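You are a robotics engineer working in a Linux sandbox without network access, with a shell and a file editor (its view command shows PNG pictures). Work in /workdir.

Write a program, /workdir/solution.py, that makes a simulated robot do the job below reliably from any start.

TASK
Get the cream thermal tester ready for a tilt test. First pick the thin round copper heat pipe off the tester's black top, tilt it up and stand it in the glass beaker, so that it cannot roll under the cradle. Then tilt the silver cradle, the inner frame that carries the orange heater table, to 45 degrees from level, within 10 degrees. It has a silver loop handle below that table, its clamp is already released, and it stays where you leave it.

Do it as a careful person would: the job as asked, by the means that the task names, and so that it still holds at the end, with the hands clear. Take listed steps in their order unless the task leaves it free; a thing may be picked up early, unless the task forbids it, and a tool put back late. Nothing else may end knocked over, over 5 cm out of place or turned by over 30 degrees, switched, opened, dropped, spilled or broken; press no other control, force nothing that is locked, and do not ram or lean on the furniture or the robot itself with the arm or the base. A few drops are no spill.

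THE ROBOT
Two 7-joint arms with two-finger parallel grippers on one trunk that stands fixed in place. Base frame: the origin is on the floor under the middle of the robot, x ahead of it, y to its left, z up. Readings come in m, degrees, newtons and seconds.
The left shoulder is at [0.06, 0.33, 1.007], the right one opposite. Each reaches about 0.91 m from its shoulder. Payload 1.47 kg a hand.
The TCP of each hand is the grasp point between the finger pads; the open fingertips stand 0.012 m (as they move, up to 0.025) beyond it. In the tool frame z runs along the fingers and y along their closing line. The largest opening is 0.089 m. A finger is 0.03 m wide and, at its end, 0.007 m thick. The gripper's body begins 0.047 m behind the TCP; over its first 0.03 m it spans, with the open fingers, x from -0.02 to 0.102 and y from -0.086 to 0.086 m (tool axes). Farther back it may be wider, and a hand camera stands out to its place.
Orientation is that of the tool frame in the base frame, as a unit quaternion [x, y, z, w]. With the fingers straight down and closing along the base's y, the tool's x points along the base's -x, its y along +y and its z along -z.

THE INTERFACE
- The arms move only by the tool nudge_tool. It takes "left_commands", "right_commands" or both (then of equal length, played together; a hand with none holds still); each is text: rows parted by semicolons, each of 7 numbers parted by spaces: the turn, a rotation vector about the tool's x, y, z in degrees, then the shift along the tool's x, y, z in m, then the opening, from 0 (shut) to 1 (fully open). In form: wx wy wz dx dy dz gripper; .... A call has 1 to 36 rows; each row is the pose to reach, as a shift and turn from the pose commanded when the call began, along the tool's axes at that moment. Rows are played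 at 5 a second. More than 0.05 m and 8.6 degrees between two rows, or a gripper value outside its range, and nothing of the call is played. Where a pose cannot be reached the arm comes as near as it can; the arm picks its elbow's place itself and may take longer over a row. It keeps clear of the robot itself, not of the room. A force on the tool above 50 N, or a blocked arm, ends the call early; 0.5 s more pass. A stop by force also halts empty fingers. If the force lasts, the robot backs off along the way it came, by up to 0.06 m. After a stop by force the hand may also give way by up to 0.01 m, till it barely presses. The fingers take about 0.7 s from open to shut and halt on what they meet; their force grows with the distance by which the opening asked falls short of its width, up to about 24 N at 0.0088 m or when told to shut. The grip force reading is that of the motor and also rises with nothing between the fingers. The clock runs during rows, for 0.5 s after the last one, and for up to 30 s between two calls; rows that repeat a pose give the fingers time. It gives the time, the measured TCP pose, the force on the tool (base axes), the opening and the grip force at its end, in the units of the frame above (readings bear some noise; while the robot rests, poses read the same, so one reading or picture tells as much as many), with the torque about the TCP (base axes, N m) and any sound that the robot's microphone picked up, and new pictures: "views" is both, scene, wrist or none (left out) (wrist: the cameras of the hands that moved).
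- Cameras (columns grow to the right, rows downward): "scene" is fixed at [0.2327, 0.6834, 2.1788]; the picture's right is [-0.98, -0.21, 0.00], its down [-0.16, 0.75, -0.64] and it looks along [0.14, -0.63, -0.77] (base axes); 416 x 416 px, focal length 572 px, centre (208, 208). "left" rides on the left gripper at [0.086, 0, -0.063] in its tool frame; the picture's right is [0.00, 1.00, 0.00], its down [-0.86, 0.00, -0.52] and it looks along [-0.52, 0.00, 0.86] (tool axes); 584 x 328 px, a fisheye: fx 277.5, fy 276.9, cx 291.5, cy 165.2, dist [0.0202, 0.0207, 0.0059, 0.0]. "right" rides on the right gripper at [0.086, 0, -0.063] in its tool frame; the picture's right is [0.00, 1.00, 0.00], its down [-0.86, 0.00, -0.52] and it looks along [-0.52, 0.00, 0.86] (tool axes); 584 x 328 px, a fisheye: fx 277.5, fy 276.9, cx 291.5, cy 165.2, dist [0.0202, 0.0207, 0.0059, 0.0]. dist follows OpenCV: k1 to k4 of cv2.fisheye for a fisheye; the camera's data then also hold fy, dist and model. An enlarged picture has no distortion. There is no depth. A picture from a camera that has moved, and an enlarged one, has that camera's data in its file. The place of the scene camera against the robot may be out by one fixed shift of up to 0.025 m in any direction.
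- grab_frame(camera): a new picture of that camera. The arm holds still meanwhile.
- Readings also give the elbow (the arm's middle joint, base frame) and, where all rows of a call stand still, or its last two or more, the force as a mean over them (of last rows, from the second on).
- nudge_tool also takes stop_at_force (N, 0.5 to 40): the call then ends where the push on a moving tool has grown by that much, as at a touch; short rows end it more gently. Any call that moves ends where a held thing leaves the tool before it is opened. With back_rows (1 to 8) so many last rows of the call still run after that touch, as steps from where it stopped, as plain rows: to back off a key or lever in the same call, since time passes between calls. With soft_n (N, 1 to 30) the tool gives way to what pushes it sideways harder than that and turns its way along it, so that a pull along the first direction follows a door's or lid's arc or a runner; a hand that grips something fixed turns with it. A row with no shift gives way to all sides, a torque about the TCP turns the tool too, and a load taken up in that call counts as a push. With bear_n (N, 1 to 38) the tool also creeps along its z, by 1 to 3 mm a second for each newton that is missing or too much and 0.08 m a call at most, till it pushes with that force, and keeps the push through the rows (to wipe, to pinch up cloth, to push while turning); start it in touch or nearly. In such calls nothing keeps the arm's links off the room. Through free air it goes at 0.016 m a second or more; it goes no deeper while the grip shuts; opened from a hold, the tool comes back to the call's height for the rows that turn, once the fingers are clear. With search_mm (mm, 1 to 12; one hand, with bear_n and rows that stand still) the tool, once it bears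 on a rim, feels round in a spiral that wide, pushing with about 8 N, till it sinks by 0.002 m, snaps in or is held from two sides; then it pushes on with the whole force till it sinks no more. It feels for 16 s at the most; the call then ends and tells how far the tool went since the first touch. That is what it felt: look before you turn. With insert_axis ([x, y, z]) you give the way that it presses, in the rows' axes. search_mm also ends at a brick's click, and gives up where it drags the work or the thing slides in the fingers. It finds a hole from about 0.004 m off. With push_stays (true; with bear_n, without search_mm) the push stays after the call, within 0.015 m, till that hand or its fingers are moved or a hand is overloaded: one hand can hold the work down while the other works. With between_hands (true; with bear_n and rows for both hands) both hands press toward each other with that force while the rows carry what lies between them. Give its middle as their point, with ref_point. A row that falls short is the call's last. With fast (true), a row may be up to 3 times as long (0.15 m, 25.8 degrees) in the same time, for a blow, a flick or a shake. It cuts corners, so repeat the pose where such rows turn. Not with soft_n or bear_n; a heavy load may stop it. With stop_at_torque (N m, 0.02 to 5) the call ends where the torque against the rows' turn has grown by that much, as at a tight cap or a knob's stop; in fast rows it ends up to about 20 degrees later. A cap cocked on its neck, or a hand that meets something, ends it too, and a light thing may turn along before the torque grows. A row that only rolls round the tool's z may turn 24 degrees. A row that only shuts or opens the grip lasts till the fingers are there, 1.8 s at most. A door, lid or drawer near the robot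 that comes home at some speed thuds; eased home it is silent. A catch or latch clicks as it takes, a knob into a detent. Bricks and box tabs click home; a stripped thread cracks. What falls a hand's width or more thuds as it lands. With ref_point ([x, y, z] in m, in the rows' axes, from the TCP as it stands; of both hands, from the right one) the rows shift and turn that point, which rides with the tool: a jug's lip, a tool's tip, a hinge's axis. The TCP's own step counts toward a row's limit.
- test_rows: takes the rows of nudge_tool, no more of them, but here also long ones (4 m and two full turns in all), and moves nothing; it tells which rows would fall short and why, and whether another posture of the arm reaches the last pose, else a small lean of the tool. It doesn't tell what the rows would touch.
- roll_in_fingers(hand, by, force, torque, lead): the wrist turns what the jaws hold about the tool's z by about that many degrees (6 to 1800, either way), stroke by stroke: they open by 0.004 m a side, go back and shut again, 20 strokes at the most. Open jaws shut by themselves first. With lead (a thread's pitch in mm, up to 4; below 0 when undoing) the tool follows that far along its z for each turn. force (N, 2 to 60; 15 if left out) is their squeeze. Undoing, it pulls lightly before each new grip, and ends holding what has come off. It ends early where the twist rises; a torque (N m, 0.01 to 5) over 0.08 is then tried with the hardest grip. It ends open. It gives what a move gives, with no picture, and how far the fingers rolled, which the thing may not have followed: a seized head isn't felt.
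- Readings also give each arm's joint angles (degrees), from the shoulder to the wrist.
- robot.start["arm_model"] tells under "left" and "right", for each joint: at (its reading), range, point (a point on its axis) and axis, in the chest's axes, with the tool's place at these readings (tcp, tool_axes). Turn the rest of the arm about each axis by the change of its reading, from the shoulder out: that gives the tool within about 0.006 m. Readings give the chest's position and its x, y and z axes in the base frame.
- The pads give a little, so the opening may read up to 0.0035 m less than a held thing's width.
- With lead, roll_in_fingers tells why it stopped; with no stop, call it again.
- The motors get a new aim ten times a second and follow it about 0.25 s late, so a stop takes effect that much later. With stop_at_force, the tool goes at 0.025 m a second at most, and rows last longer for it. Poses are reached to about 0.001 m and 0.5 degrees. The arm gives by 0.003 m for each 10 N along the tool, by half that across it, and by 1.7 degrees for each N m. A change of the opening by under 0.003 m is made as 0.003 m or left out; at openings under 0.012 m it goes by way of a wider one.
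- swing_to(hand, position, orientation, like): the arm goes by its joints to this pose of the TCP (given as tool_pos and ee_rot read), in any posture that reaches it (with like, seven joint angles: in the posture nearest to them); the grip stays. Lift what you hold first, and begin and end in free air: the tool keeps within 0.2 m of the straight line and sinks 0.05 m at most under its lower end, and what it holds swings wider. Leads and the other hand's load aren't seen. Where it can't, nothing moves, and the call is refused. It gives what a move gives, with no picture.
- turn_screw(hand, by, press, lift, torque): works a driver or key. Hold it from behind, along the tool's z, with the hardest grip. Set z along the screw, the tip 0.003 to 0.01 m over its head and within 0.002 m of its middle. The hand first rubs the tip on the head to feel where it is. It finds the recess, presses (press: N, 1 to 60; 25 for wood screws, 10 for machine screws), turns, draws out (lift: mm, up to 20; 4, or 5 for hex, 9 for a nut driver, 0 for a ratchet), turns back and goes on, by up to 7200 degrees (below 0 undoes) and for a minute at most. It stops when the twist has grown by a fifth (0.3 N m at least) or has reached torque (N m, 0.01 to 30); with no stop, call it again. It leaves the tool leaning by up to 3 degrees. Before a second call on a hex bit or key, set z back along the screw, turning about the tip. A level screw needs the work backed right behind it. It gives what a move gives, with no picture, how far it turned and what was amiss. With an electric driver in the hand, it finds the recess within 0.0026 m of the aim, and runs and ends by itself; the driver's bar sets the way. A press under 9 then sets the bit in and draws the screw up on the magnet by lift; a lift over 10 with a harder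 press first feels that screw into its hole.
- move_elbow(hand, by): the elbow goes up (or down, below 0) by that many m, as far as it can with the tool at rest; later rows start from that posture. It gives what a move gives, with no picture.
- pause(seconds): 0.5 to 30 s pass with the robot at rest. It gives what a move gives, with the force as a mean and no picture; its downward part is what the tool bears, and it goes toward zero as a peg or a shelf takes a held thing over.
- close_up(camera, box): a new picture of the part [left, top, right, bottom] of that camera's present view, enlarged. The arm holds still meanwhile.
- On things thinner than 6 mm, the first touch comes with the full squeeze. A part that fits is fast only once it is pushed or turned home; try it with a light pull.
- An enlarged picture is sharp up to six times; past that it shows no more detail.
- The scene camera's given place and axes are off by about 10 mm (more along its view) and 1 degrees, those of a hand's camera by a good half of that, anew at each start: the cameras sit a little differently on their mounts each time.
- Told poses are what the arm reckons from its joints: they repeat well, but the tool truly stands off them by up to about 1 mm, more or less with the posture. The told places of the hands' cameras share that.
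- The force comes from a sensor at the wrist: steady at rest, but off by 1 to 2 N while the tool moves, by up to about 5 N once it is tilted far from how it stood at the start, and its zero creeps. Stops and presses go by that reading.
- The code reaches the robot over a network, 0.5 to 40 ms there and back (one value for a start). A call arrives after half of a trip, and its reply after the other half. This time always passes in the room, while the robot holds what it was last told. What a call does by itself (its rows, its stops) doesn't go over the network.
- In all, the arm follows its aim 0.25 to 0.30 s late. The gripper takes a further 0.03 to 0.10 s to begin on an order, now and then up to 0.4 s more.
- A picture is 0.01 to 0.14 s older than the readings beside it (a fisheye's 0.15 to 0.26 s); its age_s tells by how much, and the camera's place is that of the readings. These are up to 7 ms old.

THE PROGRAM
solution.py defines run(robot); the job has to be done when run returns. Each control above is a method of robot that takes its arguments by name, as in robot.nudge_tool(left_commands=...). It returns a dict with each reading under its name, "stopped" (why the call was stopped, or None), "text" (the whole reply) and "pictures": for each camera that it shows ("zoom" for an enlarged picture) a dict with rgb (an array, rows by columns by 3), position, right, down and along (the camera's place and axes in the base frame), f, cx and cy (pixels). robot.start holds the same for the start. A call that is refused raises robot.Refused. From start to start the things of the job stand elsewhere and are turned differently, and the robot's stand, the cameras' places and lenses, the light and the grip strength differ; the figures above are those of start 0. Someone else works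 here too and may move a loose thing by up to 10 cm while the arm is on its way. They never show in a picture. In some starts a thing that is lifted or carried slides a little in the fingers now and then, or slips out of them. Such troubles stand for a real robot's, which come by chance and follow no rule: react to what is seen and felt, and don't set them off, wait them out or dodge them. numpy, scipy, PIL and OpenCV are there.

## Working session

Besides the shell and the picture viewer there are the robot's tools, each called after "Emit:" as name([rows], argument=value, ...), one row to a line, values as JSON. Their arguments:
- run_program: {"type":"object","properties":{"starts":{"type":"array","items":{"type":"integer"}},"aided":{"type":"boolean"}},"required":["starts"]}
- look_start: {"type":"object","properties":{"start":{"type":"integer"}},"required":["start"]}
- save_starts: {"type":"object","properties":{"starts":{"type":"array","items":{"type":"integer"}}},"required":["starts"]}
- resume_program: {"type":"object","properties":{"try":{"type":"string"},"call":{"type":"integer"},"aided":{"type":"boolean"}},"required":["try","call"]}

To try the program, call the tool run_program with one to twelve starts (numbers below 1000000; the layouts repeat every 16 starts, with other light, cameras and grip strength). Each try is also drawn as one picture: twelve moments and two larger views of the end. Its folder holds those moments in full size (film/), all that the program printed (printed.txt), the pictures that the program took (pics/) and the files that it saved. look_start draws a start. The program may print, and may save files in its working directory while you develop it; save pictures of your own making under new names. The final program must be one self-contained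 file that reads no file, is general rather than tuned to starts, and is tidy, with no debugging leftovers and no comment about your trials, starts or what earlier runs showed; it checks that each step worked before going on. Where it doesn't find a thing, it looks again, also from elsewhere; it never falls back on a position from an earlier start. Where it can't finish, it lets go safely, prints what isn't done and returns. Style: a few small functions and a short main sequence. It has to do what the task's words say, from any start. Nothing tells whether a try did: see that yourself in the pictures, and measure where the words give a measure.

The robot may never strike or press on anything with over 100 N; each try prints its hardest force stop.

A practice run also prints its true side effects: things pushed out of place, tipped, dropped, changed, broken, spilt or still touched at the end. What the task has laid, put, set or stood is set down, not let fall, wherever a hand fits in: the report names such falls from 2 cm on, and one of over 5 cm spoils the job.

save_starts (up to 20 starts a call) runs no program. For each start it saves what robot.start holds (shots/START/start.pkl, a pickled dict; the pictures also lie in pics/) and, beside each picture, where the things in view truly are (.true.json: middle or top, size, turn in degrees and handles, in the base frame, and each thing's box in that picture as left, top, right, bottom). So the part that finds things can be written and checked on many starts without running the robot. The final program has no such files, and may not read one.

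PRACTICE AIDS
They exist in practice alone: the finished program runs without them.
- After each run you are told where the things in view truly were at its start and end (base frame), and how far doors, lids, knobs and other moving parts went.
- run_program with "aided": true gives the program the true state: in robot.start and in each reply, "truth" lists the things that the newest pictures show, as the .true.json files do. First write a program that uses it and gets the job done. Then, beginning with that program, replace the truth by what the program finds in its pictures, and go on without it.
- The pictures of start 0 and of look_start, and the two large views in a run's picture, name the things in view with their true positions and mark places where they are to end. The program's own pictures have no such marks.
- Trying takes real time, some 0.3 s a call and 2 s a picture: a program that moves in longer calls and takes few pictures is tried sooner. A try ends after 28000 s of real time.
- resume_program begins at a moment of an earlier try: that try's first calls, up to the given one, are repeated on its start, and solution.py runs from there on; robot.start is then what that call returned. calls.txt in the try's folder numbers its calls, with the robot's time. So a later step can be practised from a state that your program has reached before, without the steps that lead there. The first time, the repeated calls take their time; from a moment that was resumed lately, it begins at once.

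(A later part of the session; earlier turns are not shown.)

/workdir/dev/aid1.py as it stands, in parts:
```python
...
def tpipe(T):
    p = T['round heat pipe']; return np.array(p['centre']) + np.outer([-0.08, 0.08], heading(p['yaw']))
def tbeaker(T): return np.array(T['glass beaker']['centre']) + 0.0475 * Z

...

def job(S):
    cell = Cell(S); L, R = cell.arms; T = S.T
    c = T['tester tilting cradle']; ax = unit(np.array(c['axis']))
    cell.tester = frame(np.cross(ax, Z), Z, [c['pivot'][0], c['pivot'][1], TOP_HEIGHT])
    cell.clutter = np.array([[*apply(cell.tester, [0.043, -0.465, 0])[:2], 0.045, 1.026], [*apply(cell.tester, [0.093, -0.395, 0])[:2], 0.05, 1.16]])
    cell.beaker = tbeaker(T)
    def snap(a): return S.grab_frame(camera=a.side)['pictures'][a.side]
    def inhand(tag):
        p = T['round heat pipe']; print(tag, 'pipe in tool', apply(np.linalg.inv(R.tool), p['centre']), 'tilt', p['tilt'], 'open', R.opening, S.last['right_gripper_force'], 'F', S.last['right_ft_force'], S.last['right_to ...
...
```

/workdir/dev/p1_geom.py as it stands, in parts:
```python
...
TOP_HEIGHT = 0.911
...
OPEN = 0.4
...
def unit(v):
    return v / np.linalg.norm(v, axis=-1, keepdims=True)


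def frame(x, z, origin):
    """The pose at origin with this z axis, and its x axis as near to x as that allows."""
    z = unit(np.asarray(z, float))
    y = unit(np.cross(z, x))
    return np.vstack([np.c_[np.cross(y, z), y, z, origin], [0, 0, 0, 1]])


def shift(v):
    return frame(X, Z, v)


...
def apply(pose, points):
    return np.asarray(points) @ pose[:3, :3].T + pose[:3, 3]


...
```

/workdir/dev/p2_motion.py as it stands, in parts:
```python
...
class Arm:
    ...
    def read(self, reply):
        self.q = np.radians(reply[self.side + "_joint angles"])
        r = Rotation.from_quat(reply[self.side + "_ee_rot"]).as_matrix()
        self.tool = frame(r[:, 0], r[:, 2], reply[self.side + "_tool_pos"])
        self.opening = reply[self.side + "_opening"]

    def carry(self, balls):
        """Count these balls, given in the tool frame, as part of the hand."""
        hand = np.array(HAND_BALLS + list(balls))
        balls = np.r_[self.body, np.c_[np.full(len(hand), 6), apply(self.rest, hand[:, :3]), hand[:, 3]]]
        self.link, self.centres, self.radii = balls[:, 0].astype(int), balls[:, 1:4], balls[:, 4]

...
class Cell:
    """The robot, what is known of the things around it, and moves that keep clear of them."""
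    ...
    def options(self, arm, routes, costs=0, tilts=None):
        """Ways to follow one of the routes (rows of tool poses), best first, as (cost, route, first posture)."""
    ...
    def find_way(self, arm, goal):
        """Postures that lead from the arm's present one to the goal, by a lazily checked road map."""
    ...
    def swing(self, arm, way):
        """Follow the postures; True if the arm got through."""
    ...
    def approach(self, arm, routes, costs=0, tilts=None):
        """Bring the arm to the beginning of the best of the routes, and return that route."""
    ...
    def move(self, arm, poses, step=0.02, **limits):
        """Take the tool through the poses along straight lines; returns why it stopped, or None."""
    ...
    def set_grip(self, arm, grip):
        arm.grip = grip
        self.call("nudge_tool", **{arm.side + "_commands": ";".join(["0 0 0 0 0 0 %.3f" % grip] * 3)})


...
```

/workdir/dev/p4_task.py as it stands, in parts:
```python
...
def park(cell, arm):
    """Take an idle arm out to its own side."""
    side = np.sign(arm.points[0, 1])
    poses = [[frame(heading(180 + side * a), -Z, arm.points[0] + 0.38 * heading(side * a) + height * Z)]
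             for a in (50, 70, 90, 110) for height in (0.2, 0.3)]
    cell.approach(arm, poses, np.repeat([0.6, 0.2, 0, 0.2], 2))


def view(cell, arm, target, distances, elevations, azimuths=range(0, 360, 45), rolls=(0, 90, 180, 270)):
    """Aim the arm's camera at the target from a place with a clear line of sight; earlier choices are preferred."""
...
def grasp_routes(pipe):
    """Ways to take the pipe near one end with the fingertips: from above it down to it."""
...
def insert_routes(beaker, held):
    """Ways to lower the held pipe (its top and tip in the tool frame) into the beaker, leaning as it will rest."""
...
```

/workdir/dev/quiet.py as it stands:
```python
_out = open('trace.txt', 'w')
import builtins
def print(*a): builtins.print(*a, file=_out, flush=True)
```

Emit:
run_program(starts=[32,33,34,35,36,37,38,39,40,41,42,43], aided=true)

```text
start 32: the program ran to its end; ended at 79 s after 64 calls; force stops 0; side effects: none; picture: runs/011_start32/film.png
truly, at the start (base frame, m): round heat pipe middle [0.547, -0.115, 0.915], turned -129.0 degrees; glass beaker middle [0.502, -0.405, 0.959], turned -62.0 degrees; tester tilting cradle middle [0.617, 0.221, 1.227], turned to -0.0 degrees (shut 0.0, open 90.0); tester cold plate ram middle [0.618, 0.211, 1.346], slid to 0.0 (shut 0.0, open 0.093); thermal tester start button middle [0.46, 0.35, 0.913], slid to -0.0 (shut 0.0, open 0.004); thermal tester stop button middle [0.46, 0.23, 0.913], slid to -0.0 (shut 0.0, open 0.004); thermal tester emergency stop middle [0.46, -0.195, 0.934], slid to 0.0 (shut 0.0, open 0.008); lid middle [0.665, -0.255, 1.016], turned -145.0 degrees; alcohol spray bottle trigger middle [0.727, -0.217, 1.115], turned to -0.0 degrees (shut 0.0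, open 20.0); grease tub middle [0.665, -0.255, 0.966], turned -145.0 degrees
truly, at the end (base frame, m): round heat pipe middle [0.498, -0.421, 0.986], turned -107.0 degrees; glass beaker middle [0.502, -0.406, 0.959], turned -62.0 degrees; tester tilting cradle middle [0.617, 0.221, 1.227], turned to -0.0 degrees (shut 0.0, open 90.0); thermal tester start button middle [0.46, 0.35, 0.913], slid to -0.0 (shut 0.0, open 0.004); thermal tester stop button middle [0.46, 0.23, 0.913], slid to -0.0 (shut 0.0, open 0.004); tester cold plate ram middle [0.618, 0.211, 1.346], slid to 0.0 (shut 0.0, open 0.093)
truly, parts that move: tester tilting cradle turns from 0 (shut) to 90 (open) degrees: -0 at the start, -0 to -0 on the way, -0 at the end; tester cold plate ram slides from 0 (shut) to 93 (open) mm: 0 at the start, 0 to 0 on the way, 0 at the end; thermal tester start button slides from 0 (shut) to 4 (open) mm: -0 at the start, -0 to -0 on the way, -0 at the end; thermal tester stop button slides from 0 (shut) to 4 (open) mm: -0 at the start, -0 to -0 on the way, -0 at the end; thermal tester emergency stop slides from 0 (shut) to 8 (open) mm: 0 at the start, 0 to 0 on the way, 0 at the end; alcohol spray bottle trigger turns from 0 (shut) to 20 (open) degrees: -0 at the start, -0 to -0 on the way, -0 at the end

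start 33: the program ran to its end; ended at 113 s after 81 calls; force stops 0; side effects: none; picture: runs/011_start33/film.png
truly, at the start (base frame, m): round heat pipe middle [0.627, -0.288, 0.914], turned -98.0 degrees; glass beaker middle [0.494, -0.329, 0.959], turned -103.0 degrees; tester tilting cradle middle [0.667, 0.171, 1.227], turned to -0.0 degrees (shut 0.0, open 90.0); tester cold plate ram middle [0.668, 0.161, 1.346], slid to 0.0 (shut 0.0, open 0.093); thermal tester start button middle [0.51, 0.3, 0.913], slid to -0.0 (shut 0.0, open 0.004); thermal tester stop button middle [0.51, 0.18, 0.913], slid to -0.0 (shut 0.0, open 0.004)
truly, at the end (base frame, m): round heat pipe middle [0.505, -0.341, 0.986], turned -43.0 degrees; glass beaker middle [0.495, -0.33, 0.959], turned -103.0 degrees; tester tilting cradle middle [0.632, 0.171, 1.246], turned to 44.2 degrees (shut 0.0, open 90.0); tester cold plate ram middle [0.715, 0.161, 1.33], slid to 0.0003 (shut 0.0, open 0.093); thermal tester stop button middle [0.51, 0.18, 0.913], slid to -0.0 (shut 0.0, open 0.004)
truly, parts that move: tester tilting cradle turns from 0 (shut) to 90 (open) degrees: -0 at the start, -0 to 44.2 on the way, 44.2 at the end; tester cold plate ram slides from 0 (shut) to 93 (open) mm: 0 at the start, 0 to 0.3 on the way, 0.3 at the end; thermal tester start button slides from 0 (shut) to 4 (open) mm: -0 at the start, -0 to -0 on the way, -0 at the end; thermal tester stop button slides from 0 (shut) to 4 (open) mm: -0 at the start, -0 to -0 on the way, -0 at the end; thermal tester emergency stop slides from 0 (shut) to 8 (open) mm: 0 at the start, 0 to 0 on the way, 0 at the end; alcohol spray bottle trigger turns from 0 (shut) to 20 (open)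 degrees: -0 at the start, -0 to -0 on the way, -0 at the end

start 34: the program ran to its end; ended at 87 s after 63 calls; force stops 0; side effects: none; picture: runs/011_start34/film.png
truly, at the start (base frame, m): round heat pipe middle [0.46, -0.63, 0.914], turned 142.0 degrees; glass beaker middle [0.381, -0.502, 0.957], turned 178.0 degrees; tester tilting cradle middle [0.592, -0.351, 1.227], turned to -0.0 degrees (shut 0.0, open 90.0); tester cold plate ram middle [0.586, -0.358, 1.346], slid to 0.0 (shut 0.0, open 0.093)
truly, at the end (base frame, m): round heat pipe middle [0.396, -0.497, 0.984], turned 31.0 degrees; glass beaker middle [0.383, -0.501, 0.957], turned 177.0 degrees; tester tilting cradle middle [0.567, -0.326, 1.246], turned to 44.5 degrees (shut 0.0, open 90.0); tester cold plate ram middle [0.62, -0.391, 1.33], slid to 0.0003 (shut 0.0, open 0.093); tester tilt clamp middle [0.732, -0.233, 1.335], turned to 90.0 degrees (shut 0.0, open 90.0); thermal tester stop button middle [0.488, -0.233, 0.913], slid to -0.0 (shut 0.0, open 0.004)
truly, parts that move: tester tilting cradle turns from 0 (shut) to 90 (open) degrees: -0 at the start, -0 to 44.6 on the way, 44.5 at the end; tester cold plate ram slides from 0 (shut) to 93 (open) mm: 0 at the start, 0 to 0.3 on the way, 0.3 at the end; alcohol spray bottle trigger turns from 0 (shut) to 20 (open) degrees: -0 at the start, -0 to -0 on the way, -0 at the end; thermal tester emergency stop slides from 0 (shut) to 8 (open) mm: 0 at the start, 0 to 0 on the way, 0 at the end; thermal tester stop button slides from 0 (shut) to 4 (open) mm: -0 at the start, -0 to -0 on the way, -0 at the end; tester keyboard drawer slides from 0 (shut) to 270 (open) mm: 0 at the start, 0 to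 0 on the way, 0 at the end; thermal tester start button slides from 0 (shut) to 4 (open) mm: -0 at the start, -0 to -0 on the way, -0 at the end; tester tilt clamp turns from 0 (shut) to 90 (open) degrees: 90 at the start, 90 to 90 on the way, 90 at the end

start 35: the program ran to its end; ended at 92 s after 69 calls; force stops 0; side effects: none; picture: runs/011_start35/film.png
truly, at the start (base frame, m): round heat pipe middle [0.52, -0.072, 0.915], turned -125.0 degrees; glass beaker middle [0.569, -0.406, 0.957], turned 17.0 degrees; tester tilting cradle middle [0.617, 0.221, 1.227], turned to -0.0 degrees (shut 0.0, open 90.0); tester cold plate ram middle [0.618, 0.211, 1.346], slid to 0.0 (shut 0.0, open 0.093); thermal tester emergency stop middle [0.46, -0.195, 0.934], slid to 0.0 (shut 0.0, open 0.008); lid middle [0.665, -0.255, 1.016], turned -145.0 degrees; alcohol spray bottle trigger middle [0.727, -0.217, 1.115], turned to -0.0 degrees (shut 0.0, open 20.0); grease tub middle [0.665, -0.255, 0.966], turned -145.0 degrees
truly, at the end (base frame, m): round heat pipe middle [0.583, -0.395, 0.984], turned -136.0 degrees; glass beaker middle [0.57, -0.405, 0.957], turned 17.0 degrees; tester tilting cradle middle [0.582, 0.221, 1.246], turned to 43.8 degrees (shut 0.0, open 90.0); tester cold plate ram middle [0.664, 0.211, 1.33], slid to 0.0003 (shut 0.0, open 0.093); thermal tester stop button middle [0.46, 0.23, 0.913], slid to -0.0 (shut 0.0, open 0.004)
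truly, parts that move: tester tilting cradle turns from 0 (shut) to 90 (open) degrees: -0 at the start, -0 to 43.8 on the way, 43.8 at the end; tester cold plate ram slides from 0 (shut) to 93 (open) mm: 0 at the start, 0 to 0.3 on the way, 0.3 at the end; thermal tester emergency stop slides from 0 (shut) to 8 (open) mm: 0 at the start, 0 to 0 on the way, 0 at the end; alcohol spray bottle trigger turns from 0 (shut) to 20 (open) degrees: -0 at the start, -0 to -0 on the way, -0 at the end; thermal tester stop button slides from 0 (shut) to 4 (open) mm: -0 at the start, -0 to -0 on the way, -0 at the end; thermal tester start button slides from 0 (shut) to 4 (open) mm: -0 at the start, -0 to -0 on the way, -0 at the end

start 36: the program ran to its end; ended at 101 s after 71 calls; force stops 0; side effects: none; picture: runs/011_start36/film.png
truly, at the start (base frame, m): round heat pipe middle [0.473, 0.031, 0.916], turned -48.0 degrees; glass beaker middle [0.557, -0.436, 0.957], turned -118.0 degrees; tester tilting cradle middle [0.617, 0.171, 1.227], turned to -0.0 degrees (shut 0.0, open 90.0); thermal tester emergency stop middle [0.46, -0.245, 0.934], slid to 0.0 (shut 0.0, open 0.008); thermal tester start button middle [0.46, 0.3, 0.913], slid to -0.0 (shut 0.0, open 0.004); tester cold plate ram middle [0.618, 0.161, 1.346], slid to 0.0 (shut 0.0, open 0.093); thermal tester stop button middle [0.46, 0.18, 0.913], slid to -0.0 (shut 0.0, open 0.004); lid middle [0.665, -0.305, 1.016], turned -145.0 degrees; alcohol spray bottle trigger middle [0.727, -0.267, 1.115], turned to -0.0 degrees (shut 0.0, open 20.0); grease tub middle [0.665, -0.305, 0.966], turned -145.0 degrees
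truly, at the end (base frame, m): round heat pipe middle [0.454, 0.048, 0.916], turned -48.0 degrees; glass beaker middle [0.557, -0.436, 0.957], turned -118.0 degrees; tester tilting cradle middle [0.581, 0.171, 1.247], turned to 45.5 degrees (shut 0.0, open 90.0); tester cold plate ram middle [0.666, 0.161, 1.329], slid to 0.0003 (shut 0.0, open 0.093); tester tilt clamp middle [0.633, 0.352, 1.335], turned to 90.0 degrees (shut 0.0, open 90.0); thermal tester stop button middle [0.46, 0.18, 0.913], slid to -0.0 (shut 0.0, open 0.004)
truly, parts that move: tester tilting cradle turns from 0 (shut) to 90 (open) degrees: -0 at the start, -0 to 45.5 on the way, 45.5 at the end; thermal tester emergency stop slides from 0 (shut) to 8 (open) mm: 0 at the start, 0 to 0 on the way, 0 at the end; thermal tester start button slides from 0 (shut) to 4 (open) mm: -0 at the start, -0 to -0 on the way, -0 at the end; tester cold plate ram slides from 0 (shut) to 93 (open) mm: 0 at the start, 0 to 0.3 on the way, 0.3 at the end; thermal tester stop button slides from 0 (shut) to 4 (open) mm: -0 at the start, -0 to -0 on the way, -0 at the end; alcohol spray bottle trigger turns from 0 (shut) to 20 (open) degrees: -0 at the start, -0 to -0 on the way, -0 at the end; tester tilt clamp turns from 0 (shut) to 90 (open) degrees: 90 at the start, 90 to 90 on the way, 90 at the end

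start 37: the program ran to its end; ended at 98 s after 73 calls; force stops 0; side effects: none; picture: runs/011_start37/film.png
truly, at the start (base frame, m): round heat pipe middle [0.513, -0.331, 0.916], turned -7.0 degrees; glass beaker middle [0.467, -0.108, 0.959], turned -123.0 degrees; tester tilting cradle middle [0.617, 0.171, 1.227], turned to -0.0 degrees (shut 0.0, open 90.0); tester cold plate ram middle [0.618, 0.161, 1.346], slid to 0.0 (shut 0.0, open 0.093); thermal tester start button middle [0.46, 0.3, 0.913], slid to -0.0 (shut 0.0, open 0.004); thermal tester emergency stop middle [0.46, -0.245, 0.934], slid to 0.0 (shut 0.0, open 0.008); thermal tester stop button middle [0.46, 0.18, 0.913], slid to -0.0 (shut 0.0, open 0.004); lid middle [0.665, -0.305, 1.016], turned -145.0 degrees; alcohol spray bottle trigger middle [0.727, -0.267, 1.115], turned to -0.0 degrees (shut 0.0, open 20.0); grease tub middle [0.665, -0.305, 0.966], turned -145.0 degrees
truly, at the end (base frame, m): round heat pipe middle [0.459, -0.095, 0.986], turned -60.0 degrees; glass beaker middle [0.467, -0.107, 0.959], turned -123.0 degrees; tester tilting cradle middle [0.582, 0.171, 1.245], turned to 43.4 degrees (shut 0.0, open 90.0); tester cold plate ram middle [0.664, 0.161, 1.331], slid to 0.0003 (shut 0.0, open 0.093); thermal tester stop button middle [0.46, 0.18, 0.913], slid to -0.0 (shut 0.0, open 0.004)
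truly, parts that move: tester tilting cradle turns from 0 (shut) to 90 (open) degrees: -0 at the start, -0 to 43.4 on the way, 43.4 at the end; tester cold plate ram slides from 0 (shut) to 93 (open) mm: 0 at the start, 0 to 0.3 on the way, 0.3 at the end; thermal tester start button slides from 0 (shut) to 4 (open) mm: -0 at the start, -0 to -0 on the way, -0 at the end; thermal tester emergency stop slides from 0 (shut) to 8 (open) mm: 0 at the start, 0 to 0 on the way, 0 at the end; thermal tester stop button slides from 0 (shut) to 4 (open) mm: -0 at the start, -0 to -0 on the way, -0 at the end; alcohol spray bottle trigger turns from 0 (shut) to 20 (open) degrees: -0 at the start, -0 to -0 on the way, -0 at the end

start 38: the program ran to its end; ended at 44 s after 35 calls; force stops 0; side effects: round pipe was dropped, not set down; picture: runs/011_start38/film.png
truly, at the start (base frame, m): round heat pipe middle [0.592, -0.166, 0.915], turned -45.0 degrees; glass beaker middle [0.656, -0.529, 0.957], turned -147.0 degrees; tester tilting cradle middle [0.667, 0.171, 1.227], turned to -0.0 degrees (shut 0.0, open 90.0); tester cold plate ram middle [0.668, 0.161, 1.346], slid to 0.0 (shut 0.0, open 0.093); thermal tester start button middle [0.51, 0.3, 0.913], slid to -0.0 (shut 0.0, open 0.004); thermal tester emergency stop middle [0.51, -0.245, 0.934], slid to 0.0 (shut 0.0, open 0.008); thermal tester stop button middle [0.51, 0.18, 0.913], slid to -0.0 (shut 0.0, open 0.004); lid middle [0.715, -0.305, 1.016], turned -145.0 degrees
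truly, at the end (base frame, m): round heat pipe middle [0.65, -0.199, 0.914], turned -115.0 degrees; glass beaker middle [0.656, -0.529, 0.957], turned -147.0 degrees; tester tilting cradle middle [0.667, 0.171, 1.227], turned to -0.0 degrees (shut 0.0, open 90.0); lid middle [0.715, -0.305, 1.016], turned -145.0 degrees; alcohol spray bottle trigger middle [0.777, -0.267, 1.115], turned to -0.0 degrees (shut 0.0, open 20.0); grease tub middle [0.715, -0.305, 0.966], turned -145.0 degrees; insulating block middle [0.595, -0.65, 0.925], turned -82.0 degrees; spacer block middle [0.875, -0.595, 0.924], turned -70.0 degrees; alcohol spray bottle middle [0.765, -0.235, 1.035], turned 110.0 degrees; thermal tester emergency stop middle [0.51, -0.245, 0.934], slid to 0.0 (shut 0.0, open 0.008)
truly, parts that move: tester tilting cradle turns from 0 (shut) to 90 (open) degrees: -0 at the start, -0 to -0 on the way, -0 at the end; tester cold plate ram slides from 0 (shut) to 93 (open) mm: 0 at the start, 0 to 0 on the way, 0 at the end; thermal tester start button slides from 0 (shut) to 4 (open) mm: -0 at the start, -0 to -0 on the way, -0 at the end; thermal tester emergency stop slides from 0 (shut) to 8 (open) mm: 0 at the start, 0 to 0 on the way, 0 at the end; thermal tester stop button slides from 0 (shut) to 4 (open) mm: -0 at the start, -0 to -0 on the way, -0 at the end; alcohol spray bottle trigger turns from 0 (shut) to 20 (open) degrees: -0 at the start, -0 to -0 on the way, -0 at the end

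start 39: the program ran to its end; ended at 95 s after 62 calls; force stops 0; side effects: none; picture: runs/011_start39/film.png
truly, at the start (base frame, m): round heat pipe middle [0.453, -0.027, 0.916], turned 72.0 degrees; glass beaker middle [0.466, -0.37, 0.959], turned -147.0 degrees; tester tilting cradle middle [0.617, 0.121, 1.227], turned to -0.0 degrees (shut 0.0, open 90.0); thermal tester emergency stop middle [0.46, -0.295, 0.934], slid to 0.0 (shut 0.0, open 0.008); thermal tester start button middle [0.46, 0.25, 0.913], slid to -0.0 (shut 0.0, open 0.004); tester cold plate ram middle [0.618, 0.111, 1.346], slid to 0.0 (shut 0.0, open 0.093); thermal tester stop button middle [0.46, 0.13, 0.913], slid to -0.0 (shut 0.0, open 0.004); lid middle [0.665, -0.355, 1.016], turned -145.0 degrees; alcohol spray bottle trigger middle [0.727, -0.317, 1.115], turned to -0.0 degrees (shut 0.0, open 20.0); grease tub middle [0.665, -0.355, 0.966], turned -145.0 degrees
truly, at the end (base frame, m): round heat pipe middle [0.479, -0.378, 0.986], turned 150.0 degrees; glass beaker middle [0.467, -0.37, 0.959], turned -147.0 degrees; tester tilting cradle middle [0.582, 0.121, 1.246], turned to 44.5 degrees (shut 0.0, open 90.0); tester cold plate ram middle [0.665, 0.111, 1.33], slid to 0.0003 (shut 0.0, open 0.093); thermal tester stop button middle [0.46, 0.13, 0.913], slid to -0.0 (shut 0.0, open 0.004)
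truly, parts that move: tester tilting cradle turns from 0 (shut) to 90 (open) degrees: -0 at the start, -0 to 44.5 on the way, 44.5 at the end; thermal tester emergency stop slides from 0 (shut) to 8 (open) mm: 0 at the start, 0 to 0 on the way, 0 at the end; thermal tester start button slides from 0 (shut) to 4 (open) mm: -0 at the start, -0 to -0 on the way, -0 at the end; tester cold plate ram slides from 0 (shut) to 93 (open) mm: 0 at the start, 0 to 0.3 on the way, 0.3 at the end; thermal tester stop button slides from 0 (shut) to 4 (open) mm: -0 at the start, -0 to -0 on the way, -0 at the end; alcohol spray bottle trigger turns from 0 (shut) to 20 (open) degrees: -0 at the start, -0 to -0 on the way, -0 at the end

start 40: the program ran to its end; ended at 97 s after 73 calls; force stops 0; side effects: none; picture: runs/011_start40/film.png
truly, at the start (base frame, m): round heat pipe middle [0.373, -0.564, 0.914], turned -36.0 degrees; glass beaker middle [0.093, -0.643, 0.959], turned -3.0 degrees; tester tilting cradle middle [0.522, -0.351, 1.227], turned to -0.0 degrees (shut 0.0, open 90.0); tester cold plate ram middle [0.516, -0.358, 1.346], slid to 0.0 (shut 0.0, open 0.093)
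truly, at the end (base frame, m): round heat pipe middle [0.359, -0.533, 0.914], turned -37.0 degrees; glass beaker middle [0.093, -0.643, 0.959], turned -3.0 degrees; tester tilting cradle middle [0.497, -0.326, 1.246], turned to 44.3 degrees (shut 0.0, open 90.0); tester cold plate ram middle [0.549, -0.391, 1.33], slid to 0.0003 (shut 0.0, open 0.093); tester tilt clamp middle [0.661, -0.233, 1.335], turned to 90.0 degrees (shut 0.0, open 90.0); thermal tester stop button middle [0.417, -0.233, 0.913], slid to -0.0 (shut 0.0, open 0.004)
truly, parts that move: tester tilting cradle turns from 0 (shut) to 90 (open) degrees: -0 at the start, -0 to 44.3 on the way, 44.3 at the end; tester cold plate ram slides from 0 (shut) to 93 (open) mm: 0 at the start, 0 to 0.3 on the way, 0.3 at the end; thermal tester emergency stop slides from 0 (shut) to 8 (open) mm: 0 at the start, 0 to 0 on the way, 0 at the end; alcohol spray bottle trigger turns from 0 (shut) to 20 (open) degrees: -0 at the start, -0 to -0 on the way, -0 at the end; thermal tester stop button slides from 0 (shut) to 4 (open) mm: -0 at the start, -0 to -0 on the way, -0 at the end; thermal tester start button slides from 0 (shut) to 4 (open) mm: -0 at the start, -0 to -0 on the way, -0 at the end; tester tilt clamp turns from 0 (shut) to 90 (open) degrees: 90 at the start, 90 to 90 on the way, 90 at the end

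start 41: the program ran to its end; ended at 94 s after 65 calls; force stops 0; side effects: none; picture: runs/011_start41/film.png
truly, at the start (base frame, m): round heat pipe middle [0.468, -0.111, 0.916], turned -108.0 degrees; glass beaker middle [0.673, -0.151, 0.957], turned 53.0 degrees; tester tilting cradle middle [0.617, 0.121, 1.227], turned to -0.0 degrees (shut 0.0, open 90.0); thermal tester emergency stop middle [0.46, -0.295, 0.934], slid to 0.0 (shut 0.0, open 0.008); thermal tester start button middle [0.46, 0.25, 0.913], slid to -0.0 (shut 0.0, open 0.004); tester cold plate ram middle [0.618, 0.111, 1.346], slid to 0.0 (shut 0.0, open 0.093); thermal tester stop button middle [0.46, 0.13, 0.913], slid to -0.0 (shut 0.0, open 0.004); lid middle [0.665, -0.355, 1.016], turned -145.0 degrees; alcohol spray bottle trigger middle [0.727, -0.317, 1.115], turned to -0.0 degrees (shut 0.0, open 20.0); grease tub middle [0.665, -0.355, 0.966], turned -145.0 degrees
truly, at the end (base frame, m): round heat pipe middle [0.687, -0.142, 0.985], turned 33.0 degrees; glass beaker middle [0.674, -0.151, 0.957], turned 53.0 degrees; tester tilting cradle middle [0.583, 0.121, 1.245], turned to 42.9 degrees (shut 0.0, open 90.0); tester cold plate ram middle [0.664, 0.111, 1.331], slid to 0.0003 (shut 0.0, open 0.093); tester tilt clamp middle [0.633, 0.302, 1.335], turned to 90.0 degrees (shut 0.0, open 90.0); thermal tester stop button middle [0.46, 0.13, 0.913], slid to -0.0 (shut 0.0, open 0.004)
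truly, parts that move: tester tilting cradle turns from 0 (shut) to 90 (open) degrees: -0 at the start, -0 to 42.9 on the way, 42.9 at the end; thermal tester emergency stop slides from 0 (shut) to 8 (open) mm: 0 at the start, 0 to 0 on the way, 0 at the end; thermal tester start button slides from 0 (shut) to 4 (open) mm: -0 at the start, -0 to -0 on the way, -0 at the end; tester cold plate ram slides from 0 (shut) to 93 (open) mm: 0 at the start, 0 to 0.3 on the way, 0.3 at the end; thermal tester stop button slides from 0 (shut) to 4 (open) mm: -0 at the start, -0 to -0 on the way, -0 at the end; alcohol spray bottle trigger turns from 0 (shut) to 20 (open) degrees: -0 at the start, -0 to -0 on the way, -0 at the end; tester tilt clamp turns from 0 (shut) to 90 (open) degrees: 90 at the start, 90 to 90 on the way, 90 at the end

start 42: the program ran to its end; ended at 76 s after 58 calls; force stops 0; side effects: none; picture: runs/011_start42/film.png
truly, at the start (base frame, m): round heat pipe middle [0.551, -0.067, 0.915], turned 159.0 degrees; glass beaker middle [0.511, -0.401, 0.959], turned -30.0 degrees; tester tilting cradle middle [0.617, 0.171, 1.227], turned to -0.0 degrees (shut 0.0, open 90.0); thermal tester emergency stop middle [0.46, -0.245, 0.934], slid to 0.0 (shut 0.0, open 0.008); thermal tester start button middle [0.46, 0.3, 0.913], slid to -0.0 (shut 0.0, open 0.004); tester cold plate ram middle [0.618, 0.161, 1.346], slid to 0.0 (shut 0.0, open 0.093); thermal tester stop button middle [0.46, 0.18, 0.913], slid to -0.0 (shut 0.0, open 0.004); lid middle [0.665, -0.305, 1.016], turned -145.0 degrees; alcohol spray bottle trigger middle [0.727, -0.267, 1.115], turned to -0.0 degrees (shut 0.0, open 20.0); grease tub middle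 [0.665, -0.305, 0.966], turned -145.0 degrees
truly, at the end (base frame, m): round heat pipe middle [0.523, -0.39, 0.986], turned 66.0 degrees; glass beaker middle [0.511, -0.402, 0.959], turned -30.0 degrees; tester tilting cradle middle [0.582, 0.171, 1.246], turned to 44.1 degrees (shut 0.0, open 90.0); tester cold plate ram middle [0.665, 0.161, 1.33], slid to 0.0003 (shut 0.0, open 0.093); tester tilt clamp middle [0.633, 0.352, 1.335], turned to 90.0 degrees (shut 0.0, open 90.0); thermal tester stop button middle [0.46, 0.18, 0.913], slid to -0.0 (shut 0.0, open 0.004)
truly, parts that move: tester tilting cradle turns from 0 (shut) to 90 (open) degrees: -0 at the start, -0 to 44.1 on the way, 44.1 at the end; thermal tester emergency stop slides from 0 (shut) to 8 (open) mm: 0 at the start, 0 to 0 on the way, 0 at the end; thermal tester start button slides from 0 (shut) to 4 (open) mm: -0 at the start, -0 to -0 on the way, -0 at the end; tester cold plate ram slides from 0 (shut) to 93 (open) mm: 0 at the start, 0 to 0.3 on the way, 0.3 at the end; thermal tester stop button slides from 0 (shut) to 4 (open) mm: -0 at the start, -0 to -0 on the way, -0 at the end; alcohol spray bottle trigger turns from 0 (shut) to 20 (open) degrees: -0 at the start, -0 to -0 on the way, -0 at the end; tester tilt clamp turns from 0 (shut) to 90 (open) degrees: 90 at the start, 90 to 90 on the way, 90 at the end

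start 43: the program ran to its end; ended at 29 s after 24 calls; force stops 0; side effects: none; picture: runs/011_start43/film.png
truly, at the start (base frame, m): round heat pipe middle [0.519, 0.027, 0.916], turned 87.0 degrees; glass beaker middle [0.493, -0.139, 0.959], turned 100.0 degrees; tester tilting cradle middle [0.667, 0.171, 1.227], turned to -0.0 degrees (shut 0.0, open 90.0); thermal tester emergency stop middle [0.51, -0.245, 0.934], slid to 0.0 (shut 0.0, open 0.008); tester cold plate ram middle [0.668, 0.161, 1.346], slid to 0.0 (shut 0.0, open 0.093); lid middle [0.715, -0.305, 1.016], turned -145.0 degrees
truly, at the end (base frame, m): round heat pipe middle [0.57, 0.071, 0.914], turned 85.0 degrees; glass beaker middle [0.493, -0.139, 0.959], turned 100.0 degrees; tester tilting cradle middle [0.667, 0.171, 1.227], turned to -0.0 degrees (shut 0.0, open 90.0); thermal tester emergency stop middle [0.51, -0.245, 0.934], slid to 0.0 (shut 0.0, open 0.008); thermal tester stop button middle [0.51, 0.18, 0.913], slid to -0.0 (shut 0.0, open 0.004); alcohol spray bottle middle [0.765, -0.235, 1.035], turned 110.0 degrees; lid middle [0.715, -0.305, 1.016], turned -145.0 degrees; grease tub middle [0.715, -0.305, 0.966], turned -145.0 degrees; alcohol spray bottle trigger middle [0.777, -0.267, 1.115], turned to -0.0 degrees (shut 0.0, open 20.0); thermal tester start button middle [0.51, 0.3, 0.913], slid to -0.0 (shut 0.0, open 0.004); tester cold plate ram middle [0.668, 0.161, 1.346], slid to 0.0 (shut 0.0, open 0.093)
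truly, parts that move: tester tilting cradle turns from 0 (shut) to 90 (open) degrees: -0 at the start, -0 to -0 on the way, -0 at the end; thermal tester emergency stop slides from 0 (shut) to 8 (open) mm: 0 at the start, 0 to 0 on the way, 0 at the end; tester cold plate ram slides from 0 (shut) to 93 (open) mm: 0 at the start, 0 to 0 on the way, 0 at the end; alcohol spray bottle trigger turns from 0 (shut) to 20 (open) degrees: -0 at the start, -0 to -0 on the way, -0 at the end; thermal tester stop button slides from 0 (shut) to 4 (open) mm: -0 at the start, -0 to -0 on the way, -0 at the end; thermal tester start button slides from 0 (shut) to 4 (open) mm: -0 at the start, -0 to -0 on the way, -0 at the end
```

```bash
cd /workdir/runs; for s in 32 33 34 35 36 37 38 39 40 41 42 43; do echo "== $s"; grep -v "force on the tool changed" 011_start$s/trace.txt | grep -v "^{" | grep -v "^[13][05] " | cut -c1-170 | sed 's/F \[.*//' | grep -v "^handle\|^45\|^above\|^lifted"; done; cat 011_start38/printed.txt | tail -5
```

```text
== 32
  MOVED pick nudge_tool round heat pipe [0.547, -0.115, 0.915] -> [0.535, -0.056, 0.915] -129.0 -131.0 tcp [0.5154, -0.1534, 0.9477] 29.1
touch dz -0.0022000000000000908 [-0.3, -0.5, 1.1] z [ 0.  0. -1.] y [-0.7547  0.6561  0.    ] 0.0358
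closed pipe in tool [-0.0505  0.0001  0.0248] tilt 1 open 0.0077 28.4 
in pipe in tool [-0.0505 -0.0001  0.0242] tilt 73 open 0.0077 27.6 
bottom -0.002397799436289851
  REFUSED handle swing_to it found no way there; nothing moved
  REFUSED handle swing_to it found no way there; nothing moved
  REFUSED handle swing_to it found no way there; nothing moved
  REFUSED handle swing_to it found no way there; nothing moved
  REFUSED handle swing_to it found no way there; nothing moved
  REFUSED handle swing_to it found no way there; nothing moved
  REFUSED handle swing_to it found no way there; nothing moved
  REFUSED handle swing_to it found no way there; nothing moved
FAILED the left arm finds no clear way
== 33
touch dz -0.0034971087697229786 [0.3, 0.3, 0.8] z [ 0.0337  0.2396 -0.9703] y [-0.9903  0.1392  0.    ] 0.0351
closed pipe in tool [-0.0589  0.0006  0.042 ] tilt 0 open 0.0075 27.5 
  stop lift nudge_tool stopped in row 6 (right hand): the held thing left the tool; the commanded pose is now the measured one
touch dz -0.0037193323970342584 [-0.4, 0.2, 0.8] z [ 0.017   0.1207 -0.9925] y [-0.9903  0.1392  0.    ] 0.036
closed pipe in tool [-0.0602 -0.0012  0.0328] tilt 3 open 0.0075 27.9 
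  stop lift nudge_tool stopped in row 6 (right hand): the held thing left the tool; the commanded pose is now the measured one
touch dz -0.0034971087697229786 [-0.2, 0.2, 1.0] z [ 0.0295  0.2401 -0.9703] y [-0.9925  0.1219  0.    ] 0.036
closed pipe in tool [-0.058  -0.0002  0.0421] tilt 90 open 0.0075 27.7 
in pipe in tool [-0.0576 -0.0001  0.0459] tilt 90 open 0.0075 28.2 
bottom -0.0041190595650014246
== 34
touch dz -0.0037193323970342584 [-0.2, 0.3, 0.6] z [ 0.096  -0.075  -0.9925] y [-0.6157 -0.788   0.    ] 0.0356
closed pipe in tool [ 0.0608 -0.0008  0.0331] tilt 3 open 0.0076 28.0 
in pipe in tool [ 0.066  -0.0029  0.0439] tilt 110 open 0.0 23.0 
bottom -0.000758352382142472
== 35
  MOVED pick nudge_tool round heat pipe [0.52, -0.072, 0.915] -> [0.485, -0.117, 0.916] -125.0 -125.0 tcp [0.4913, -0.1139, 0.949] 26.3
touch dz -0.0038000000000000256 [-0.2, 0.0, 0.4] z [ 0.  0. -1.] y [-0.8192  0.5736  0.    ] 0.0356
closed pipe in tool [0.0506 0.0004 0.0224] tilt 1 open 0.0076 27.9 
in pipe in tool [ 0.0508 -0.0003  0.0249] tilt 74 open 0.0076 27.7 
bottom -0.004160608889641796
== 36
touch dz -0.0038971087697230455 [-0.5, -0.3, 1.0] z [ 0.1619 -0.1798 -0.9703] y [0.7431 0.6691 0.    ] 0.0356
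closed pipe in tool [-0.0578  0.      0.0412] tilt 0 open 0.0076 27.6 
  stop lift nudge_tool stopped in row 5 (right hand): the held thing left the tool; the commanded pose is now the measured one
touch dz -0.0036971087697229565 [-0.6, -0.1, 1.2] z [ 0.1619 -0.1798 -0.9703] y [0.7431 0.6691 0.    ] 0.036
closed pipe in tool [-0.0488  0.0003  0.0393] tilt 0 open 0.0076 27.6 
  stop lift nudge_tool stopped in row 8 (right hand): the held thing left the tool; the commanded pose is now the measured one
touch dz -0.0038193323970342474 [-0.2, -0.1, 1.2] z [ 0.0847 -0.0877 -0.9925] y [0.7193 0.6947 0.    ] 0.036
  MOVED pick nudge_tool round heat pipe [0.456, 0.05, 0.916] -> [0.455, 0.049, 0.921] -46.0 -48.0 tcp [0.4121, 0.097, 0.9446] 61.6
  stop pick nudge_tool stopped in row 3 (right hand): the held thing left the tool; the commanded pose is now the measured one
closed pipe in tool [-0.0611 -0.0024  0.031 ] tilt 23 open 0.0 22.6 
  stop lift nudge_tool stopped in row 3 (right hand): the held thing left the tool; the commanded pose is now the measured one
== 37
touch dz -0.0034000000000000696 [-0.5, -0.2, 0.7] z [ 0.  0. -1.] y [0.1219 0.9925 0.    ] 0.0356
closed pipe in tool [-0.0497 -0.0004  0.0234] tilt 1 open 0.0076 27.9 
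  stop lift nudge_tool stopped in row 8 (right hand): the held thing left the tool; the commanded pose is now the measured one
touch dz -0.0036000000000000476 [0.0, 0.0, 0.6] z [ 0.  0. -1.] y [0.1045 0.9945 0.    ] 0.0361
closed pipe in tool [-0.0494  0.0002  0.0238] tilt 1 open 0.0076 28.2 
in pipe in tool [-0.0497 -0.      0.0244] tilt 74 open 0.0076 27.7 
bottom -0.002903216345266918
== 38
touch dz -0.002100000000000102 [-0.2, 0.0, 1.3] z [ 0.  0. -1.] y [0.7071 0.7071 0.    ] 0.0359
closed pipe in tool [-0.0502 -0.0004  0.0251] tilt 1 open 0.0078 27.5 
  stop carry swing_to stopped (right hand): the held thing left the tool; the commanded pose is now the measured one
   heard thud
FAILED the right arm finds no clear way
== 39
touch dz -0.0035000000000000586 [-0.5, -0.2, 0.8] z [ 0.  0. -1.] y [-0.9511  0.309   0.    ] 0.0356
closed pipe in tool [-0.0502  0.0006  0.0236] tilt 0 open 0.0076 27.6 
in pipe in tool [-0.0501  0.0003  0.0242] tilt 72 open 0.0076 28.0 
bottom -0.0015364947915104273
== 40
touch dz -0.0035193323970341694 [-0.4, 0.5, 0.7] z [ 0.0986 -0.0716 -0.9925] y [0.5878 0.809  0.    ] 0.0356
closed pipe in tool [-0.0603 -0.0017  0.0329] tilt 4 open 0.0076 28.1 
  stop lift nudge_tool stopped in row 3 (right hand): the held thing left the tool; the commanded pose is now the measured one
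touch dz -0.0033802468291087573 [-0.9, 0.1, 0.3] z [ 0.2992 -0.2254 -0.9272] y [0.6018 0.7986 0.    ] 0.036
closed pipe in tool [-0.0546  0.0001  0.052 ] tilt 45 open 0.0076 28.1 
  stop lift nudge_tool stopped in row 6 (right hand): the held thing left the tool; the commanded pose is now the measured one
touch dz -0.0033802468291087573 [-0.7, 0.1, 0.2] z [ 0.2992 -0.2254 -0.9272] y [0.6018 0.7986 0.    ] 0.036
closed pipe in tool [-0.0549 -0.0003  0.052 ] tilt 45 open 0.0076 27.9 
  stop lift nudge_tool stopped in row 9 (right hand): the held thing left the tool; the commanded pose is now the measured one
== 41
touch dz -0.0048000000000000265 [-0.2, -0.6, 0.4] z [ 0.  0. -1.] y [-0.9511  0.309   0.    ] 0.036
closed pipe in tool [-0.0495 -0.0001  0.0223] tilt 1 open 0.0075 20.9 
  stop insert nudge_tool stopped in row 11 (right hand): the held thing left the tool; the commanded pose is now the measured one
in pipe in tool [-0.0515 -0.0043  0.0288] tilt 77 open 0.0 17.5 
bottom 0.0006782049255271227
== 42
touch dz -0.0015971087697229658 [-0.1, -0.2, 0.6] z [ 0.2259 -0.0867 -0.9703] y [0.3584 0.9336 0.    ] 0.0357
closed pipe in tool [-0.0568 -0.0002  0.0438] tilt 1 open 0.0076 28.3 
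in pipe in tool [-0.0568  0.0006  0.0436] tilt 74 open 0.0076 28.3 
bottom -0.002190426756810585
== 43
  MOVED pick nudge_tool round heat pipe [0.519, 0.027, 0.916] -> [0.564, 0.071, 0.915] 87.0 85.0 tcp [0.5158, -0.0262, 0.9518] 27.2
  MOVED pick nudge_tool round heat pipe [0.564, 0.071, 0.915] -> [0.57, 0.071, 0.914] 85.0 85.0 tcp [0.5163, -0.0415, 1.0577] 29.0
FAILED the right arm finds no clear way
```

```bash
cd /workdir/dev; python - <<'E'
s=open('aid1.py').read()
a=s.index("def job(S):")
open('spy.py','w').write(s[:a])
E
cat > ex5.py <<'E'
def job(S):
    cell = Cell(S); L, R = cell.arms; T = S.T
    c = T['tester tilting cradle']; ax = unit(np.array(c['axis']))
    cell.tester = frame(np.cross(ax, Z), Z, [c['pivot'][0], c['pivot'][1], TOP_HEIGHT])
    cell.clutter = np.array([[*apply(cell.tester, [0.043, -0.465, 0])[:2], 0.045, 1.026], [*apply(cell.tester, [0.093, -0.395, 0])[:2], 0.05, 1.16]])
    cell.beaker = tbeaker(T)
    def snap(a): return S.grab_frame(camera=a.side)['pictures'][a.side]
    def inhand(tag):
        snap(R); p = T['round heat pipe']; print(tag, 'pipe in tool', apply(np.linalg.inv(R.tool), p['centre']), 'tilt', p['tilt'], 'open', R.opening, S.last['right_gripper_force'], 'F', S.last['right_ft_force'], 'z', R.tool[2,3].round(4))
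    for a in cell.arms: cell.set_grip(a, OPEN)
    park(cell, L)
    route = cell.approach(R, *grasp_routes(tpipe(T))); g = route[-1]
    for op in (0.6, 0.4, 0.3, 0.2, 0.14):
        cell.set_grip(R, op); cell.move(R, [shift(0.008 * Z) @ g]); f0 = S.pause(seconds=0.5)['right_ft_force']
        cell.move(R, [shift(-0.015 * Z) @ g], 0.001, stop_at_force=4); f = S.pause(seconds=0.5)['right_ft_force']
        print('op', op, R.opening, 'touch z', R.tool[2, 3], f0, f); cell.move(R, [shift(0.008 * Z) @ g])
    S.held = True
    for rise in (0.003, 0.002, 0.001, 0, -0.001, -0.002):
        cell.set_grip(R, OPEN); snap(R); route = cell.approach(R, *grasp_routes(tpipe(T))); g = route[-1]
        cell.move(R, [shift(0.008 * Z) @ g]); cell.move(R, [shift(-0.015 * Z) @ g], 0.0012, stop_at_force=4)
        print('rise', rise, 'touch', R.tool[2, 3], S.last['right_ft_force'])
        cell.move(R, [shift(rise * Z) @ R.tool]); cell.set_grip(R, 0); inhand('  closed'); low = R.tool.copy()
        cell.move(R, [shift(0.03 * Z) @ R.tool], 0.012); inhand('  lifted')
        cell.move(R, [shift(0.003 * Z) @ low], 0.012); cell.set_grip(R, OPEN); cell.move(R, route[:1])
E
cat p1_geom.py p2_motion.py p4_task.py quiet.py spy.py ex5.py > ../solution.py
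```

```text
(no output)
```

Emit:
run_program(starts=[39], aided=true)

```text
start 39: the program ran to its end; ended at 160 s after 119 calls; force stops 0; side effects: none; picture: runs/012_start39/film.png
truly, at the start (base frame, m): round heat pipe middle [0.453, -0.027, 0.916], turned 72.0 degrees; glass beaker middle [0.466, -0.37, 0.959], turned -147.0 degrees; tester tilting cradle middle [0.617, 0.121, 1.227], turned to -0.0 degrees (shut 0.0, open 90.0); thermal tester emergency stop middle [0.46, -0.295, 0.934], slid to 0.0 (shut 0.0, open 0.008); thermal tester start button middle [0.46, 0.25, 0.913], slid to -0.0 (shut 0.0, open 0.004); tester cold plate ram middle [0.618, 0.111, 1.346], slid to 0.0 (shut 0.0, open 0.093); thermal tester stop button middle [0.46, 0.13, 0.913], slid to -0.0 (shut 0.0, open 0.004); lid middle [0.665, -0.355, 1.016], turned -145.0 degrees; alcohol spray bottle trigger middle [0.727, -0.317, 1.115], turned to -0.0 degrees (shut 0.0, open 20.0); grease tub middle [0.665, -0.355, 0.966], turned -145.0 degrees
truly, at the end (base frame, m): round heat pipe middle [0.453, -0.028, 0.916], turned 72.0 degrees; glass beaker middle [0.466, -0.37, 0.959], turned -147.0 degrees; tester tilting cradle middle [0.617, 0.121, 1.227], turned to -0.0 degrees (shut 0.0, open 90.0); thermal tester stop button middle [0.46, 0.13, 0.913], slid to -0.0 (shut 0.0, open 0.004); thermal tester emergency stop middle [0.46, -0.295, 0.934], slid to 0.0 (shut 0.0, open 0.008); alcohol spray bottle middle [0.715, -0.285, 1.035], turned 110.0 degrees; thermal tester start button middle [0.46, 0.25, 0.913], slid to -0.0 (shut 0.0, open 0.004); lid middle [0.665, -0.355, 1.016], turned -145.0 degrees; grease tub middle [0.665, -0.355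, 0.966], turned -145.0 degrees; alcohol spray bottle trigger middle [0.727, -0.317, 1.115], turned to -0.0 degrees (shut 0.0, open 20.0); tester cold plate ram middle [0.618, 0.111, 1.346], slid to 0.0 (shut 0.0, open 0.093)
truly, parts that move: tester tilting cradle turns from 0 (shut) to 90 (open) degrees: -0 at the start, -0 to -0 on the way, -0 at the end; thermal tester emergency stop slides from 0 (shut) to 8 (open) mm: 0 at the start, 0 to 0 on the way, 0 at the end; thermal tester start button slides from 0 (shut) to 4 (open) mm: -0 at the start, -0 to -0 on the way, -0 at the end; tester cold plate ram slides from 0 (shut) to 93 (open) mm: 0 at the start, 0 to 0 on the way, 0 at the end; thermal tester stop button slides from 0 (shut) to 4 (open) mm: -0 at the start, -0 to -0 on the way, -0 at the end; alcohol spray bottle trigger turns from 0 (shut) to 20 (open) degrees: -0 at the start, -0 to -0 on the way, -0 at the end
```

```bash
cd /workdir/runs; grep -v "force on the tool changed" $(ls -d *start39 | tail -1)/trace.txt | cut -c1-200
```

```text
op 0.6 0.0537 touch z 0.934 [0.1, -0.1, 0.2] [-0.2, -0.1, 0.7]
op 0.4 0.0356 touch z 0.9367 [-0.2, 0.1, 0.1] [-0.2, 0.0, 0.1]
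op 0.3 0.0267 touch z 0.9372 [-0.2, -0.2, -0.2] [-0.2, -0.1, 0.4]
op 0.2 0.0175 touch z 0.9372 [-0.3, -0.2, 0.0] [0.0, 0.0, 0.2]
op 0.14 0.0127 touch z 0.9371 [-0.3, 0.1, -0.3] [-0.2, 0.0, 0.5]
rise 0.003 touch 0.9365 [0.0, 0.0, 0.4]
  closed pipe in tool [-0.0505  0.0001  0.0233] tilt 0 open 0.0076 28.1 F [-0.2, -0.1, -0.3] z 0.9397
  lifted pipe in tool [-0.0508 -0.0001  0.0231] tilt 0 open 0.0076 28.5 F [0.0, 0.0, -0.5] z 0.9695
rise 0.002 touch 0.9364 [0.1, -0.3, 0.3]
  closed pipe in tool [-0.0505 -0.0003  0.0224] tilt 1 open 0.0076 28.0 F [0.1, -0.1, -0.1] z 0.9383
  lifted pipe in tool [-0.0496 -0.0007  0.0221] tilt 1 open 0.0076 27.5 F [0.1, -0.1, -0.4] z 0.968
rise 0.001 touch 0.9365 [0.1, -0.1, 0.7]
  closed pipe in tool [-0.0497  0.0004  0.0221] tilt 0 open 0.0076 27.8 F [0.0, -0.1, 0.1] z 0.9377
  lifted pipe in tool [-0.0502 -0.0002  0.0217] tilt 0 open 0.0076 28.1 F [0.1, -0.1, -0.6] z 0.9673
rise 0 touch 0.9364 [0.1, -0.4, 0.5]
  closed pipe in tool [-0.0495 -0.0007  0.0209] tilt 1 open 0.0076 27.8 F [0.1, 0.1, 1.7] z 0.937
  lifted pipe in tool [-0.0497 -0.      0.0206] tilt 1 open 0.0076 27.6 F [0.2, 0.2, -0.3] z 0.9668
rise -0.001 touch 0.9365 [0.0, 0.0, 0.6]
  closed pipe in tool [-0.0493 -0.0005  0.0207] tilt 2 open 0.0081 27.7 F [-0.7, 0.4, 3.7] z 0.9368
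  lifted pipe in tool [-0.0493 -0.0004  0.0206] tilt 2 open 0.0081 28.1 F [0.2, 0.0, -0.4] z 0.9657
rise -0.002 touch 0.9365 [-0.2, -0.3, 0.7]
  closed pipe in tool [-0.0488  0.0004  0.0212] tilt 0 open 0.0076 27.8 F [-1.4, 0.8, 5.1] z 0.9371
  lifted pipe in tool [-0.0487  0.      0.0214] tilt 0 open 0.0076 27.6 F [0.3, 0.0, -0.3] z 0.9645
```

```bash
cd /workdir/dev; cat > ex6.py <<'E'
def job(S):
    cell = Cell(S); L, R = cell.arms; T = S.T
    c = T['tester tilting cradle']; ax = unit(np.array(c['axis']))
    cell.tester = frame(np.cross(ax, Z), Z, [c['pivot'][0], c['pivot'][1], TOP_HEIGHT])
    cell.clutter = np.array([[*apply(cell.tester, [0.043, -0.465, 0])[:2], 0.045, 1.026], [*apply(cell.tester, [0.093, -0.395, 0])[:2], 0.05, 1.16]])
    cell.beaker = tbeaker(T)
    def snap(a): return S.grab_frame(camera=a.side)['pictures'][a.side]
    def inhand(tag):
        snap(R); p = T['round heat pipe']; c = apply(np.linalg.inv(R.tool), p['centre']) * 1000
        print(tag, c.round(1), 'tilt', p['tilt'], 'open', R.opening, S.last['right_gripper_force'], 'z', R.tool[2,3].round(3), 't', S.last['clock']); return R.opening > 0.003
    for a in cell.arms: cell.set_grip(a, OPEN)
    park(cell, L); view(cell, R, tbeaker(T), (0.2, 0.26), (80, 65)); snap(R)
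    for attempt in range(5):
        S.held = False; R.carry([]); cell.set_grip(R, OPEN); cell.move(R, [shift(0.03 * Z) @ R.tool]); snap(R); S.grab_frame(camera='scene')
        pipe = tpipe(T); route = cell.approach(R, *grasp_routes(pipe)); g = route[-1]; snap(R)
        if np.abs(tpipe(T) - pipe).max() > 0.003: continue
        cell.move(R, [shift(0.008 * Z) @ g]); snap(R)
        if np.abs(tpipe(T) - pipe).max() > 0.003: cell.move(R, route[:1]); continue
        cell.move(R, [shift(-0.015 * Z) @ g], 0.0012, stop_at_force=4); S.held = True
        cell.move(R, [shift(-0.0005 * Z) @ R.tool]); cell.set_grip(R, 0); inhand('closed lean %d' % np.degrees(np.arccos(-g[2, 2]) + 0.001))
        held = apply(np.linalg.inv(R.tool), pipe); held = held[np.argsort(np.abs(held[:, 0]))]; held[:, 1] = 0
        ok = True
        for p in (shift(0.02 * Z) @ R.tool, route[1], route[0]):
            if ok: cell.move(R, [p], 0.012); ok = inhand('  lift')
        if not ok: continue
        R.carry([(*c, 0.005) for c in np.linspace(*held, 11)[:-1]])
        _, route, q = cell.options(R, *insert_routes(cell.beaker, held))[0]
        for w in cell.find_way(R, q):
            if ok: cell.swing(R, w[None]); ok = inhand('  carry')
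        if not ok: continue
        down = unit(route[2][:3, 3] - route[0][:3, 3])
        for d in (0.09, 0.05, 0.015):
            if ok: cell.move(R, [shift(-d * down) @ route[2]], 0.012, stop_at_force=5); ok = inhand('  insert')
        if not ok: continue
        cell.move(R, [shift(0.015 * down) @ route[2]], 0.0015, stop_at_force=2); inhand('  bottom')
        cell.set_grip(R, OPEN); R.carry([]); cell.move(R, [R.tool @ shift(-0.06 * Z)]); break
E
cat p1_geom.py p2_motion.py p4_task.py quiet.py spy.py ex6.py > ../solution.py
```

```text
(no output)
```

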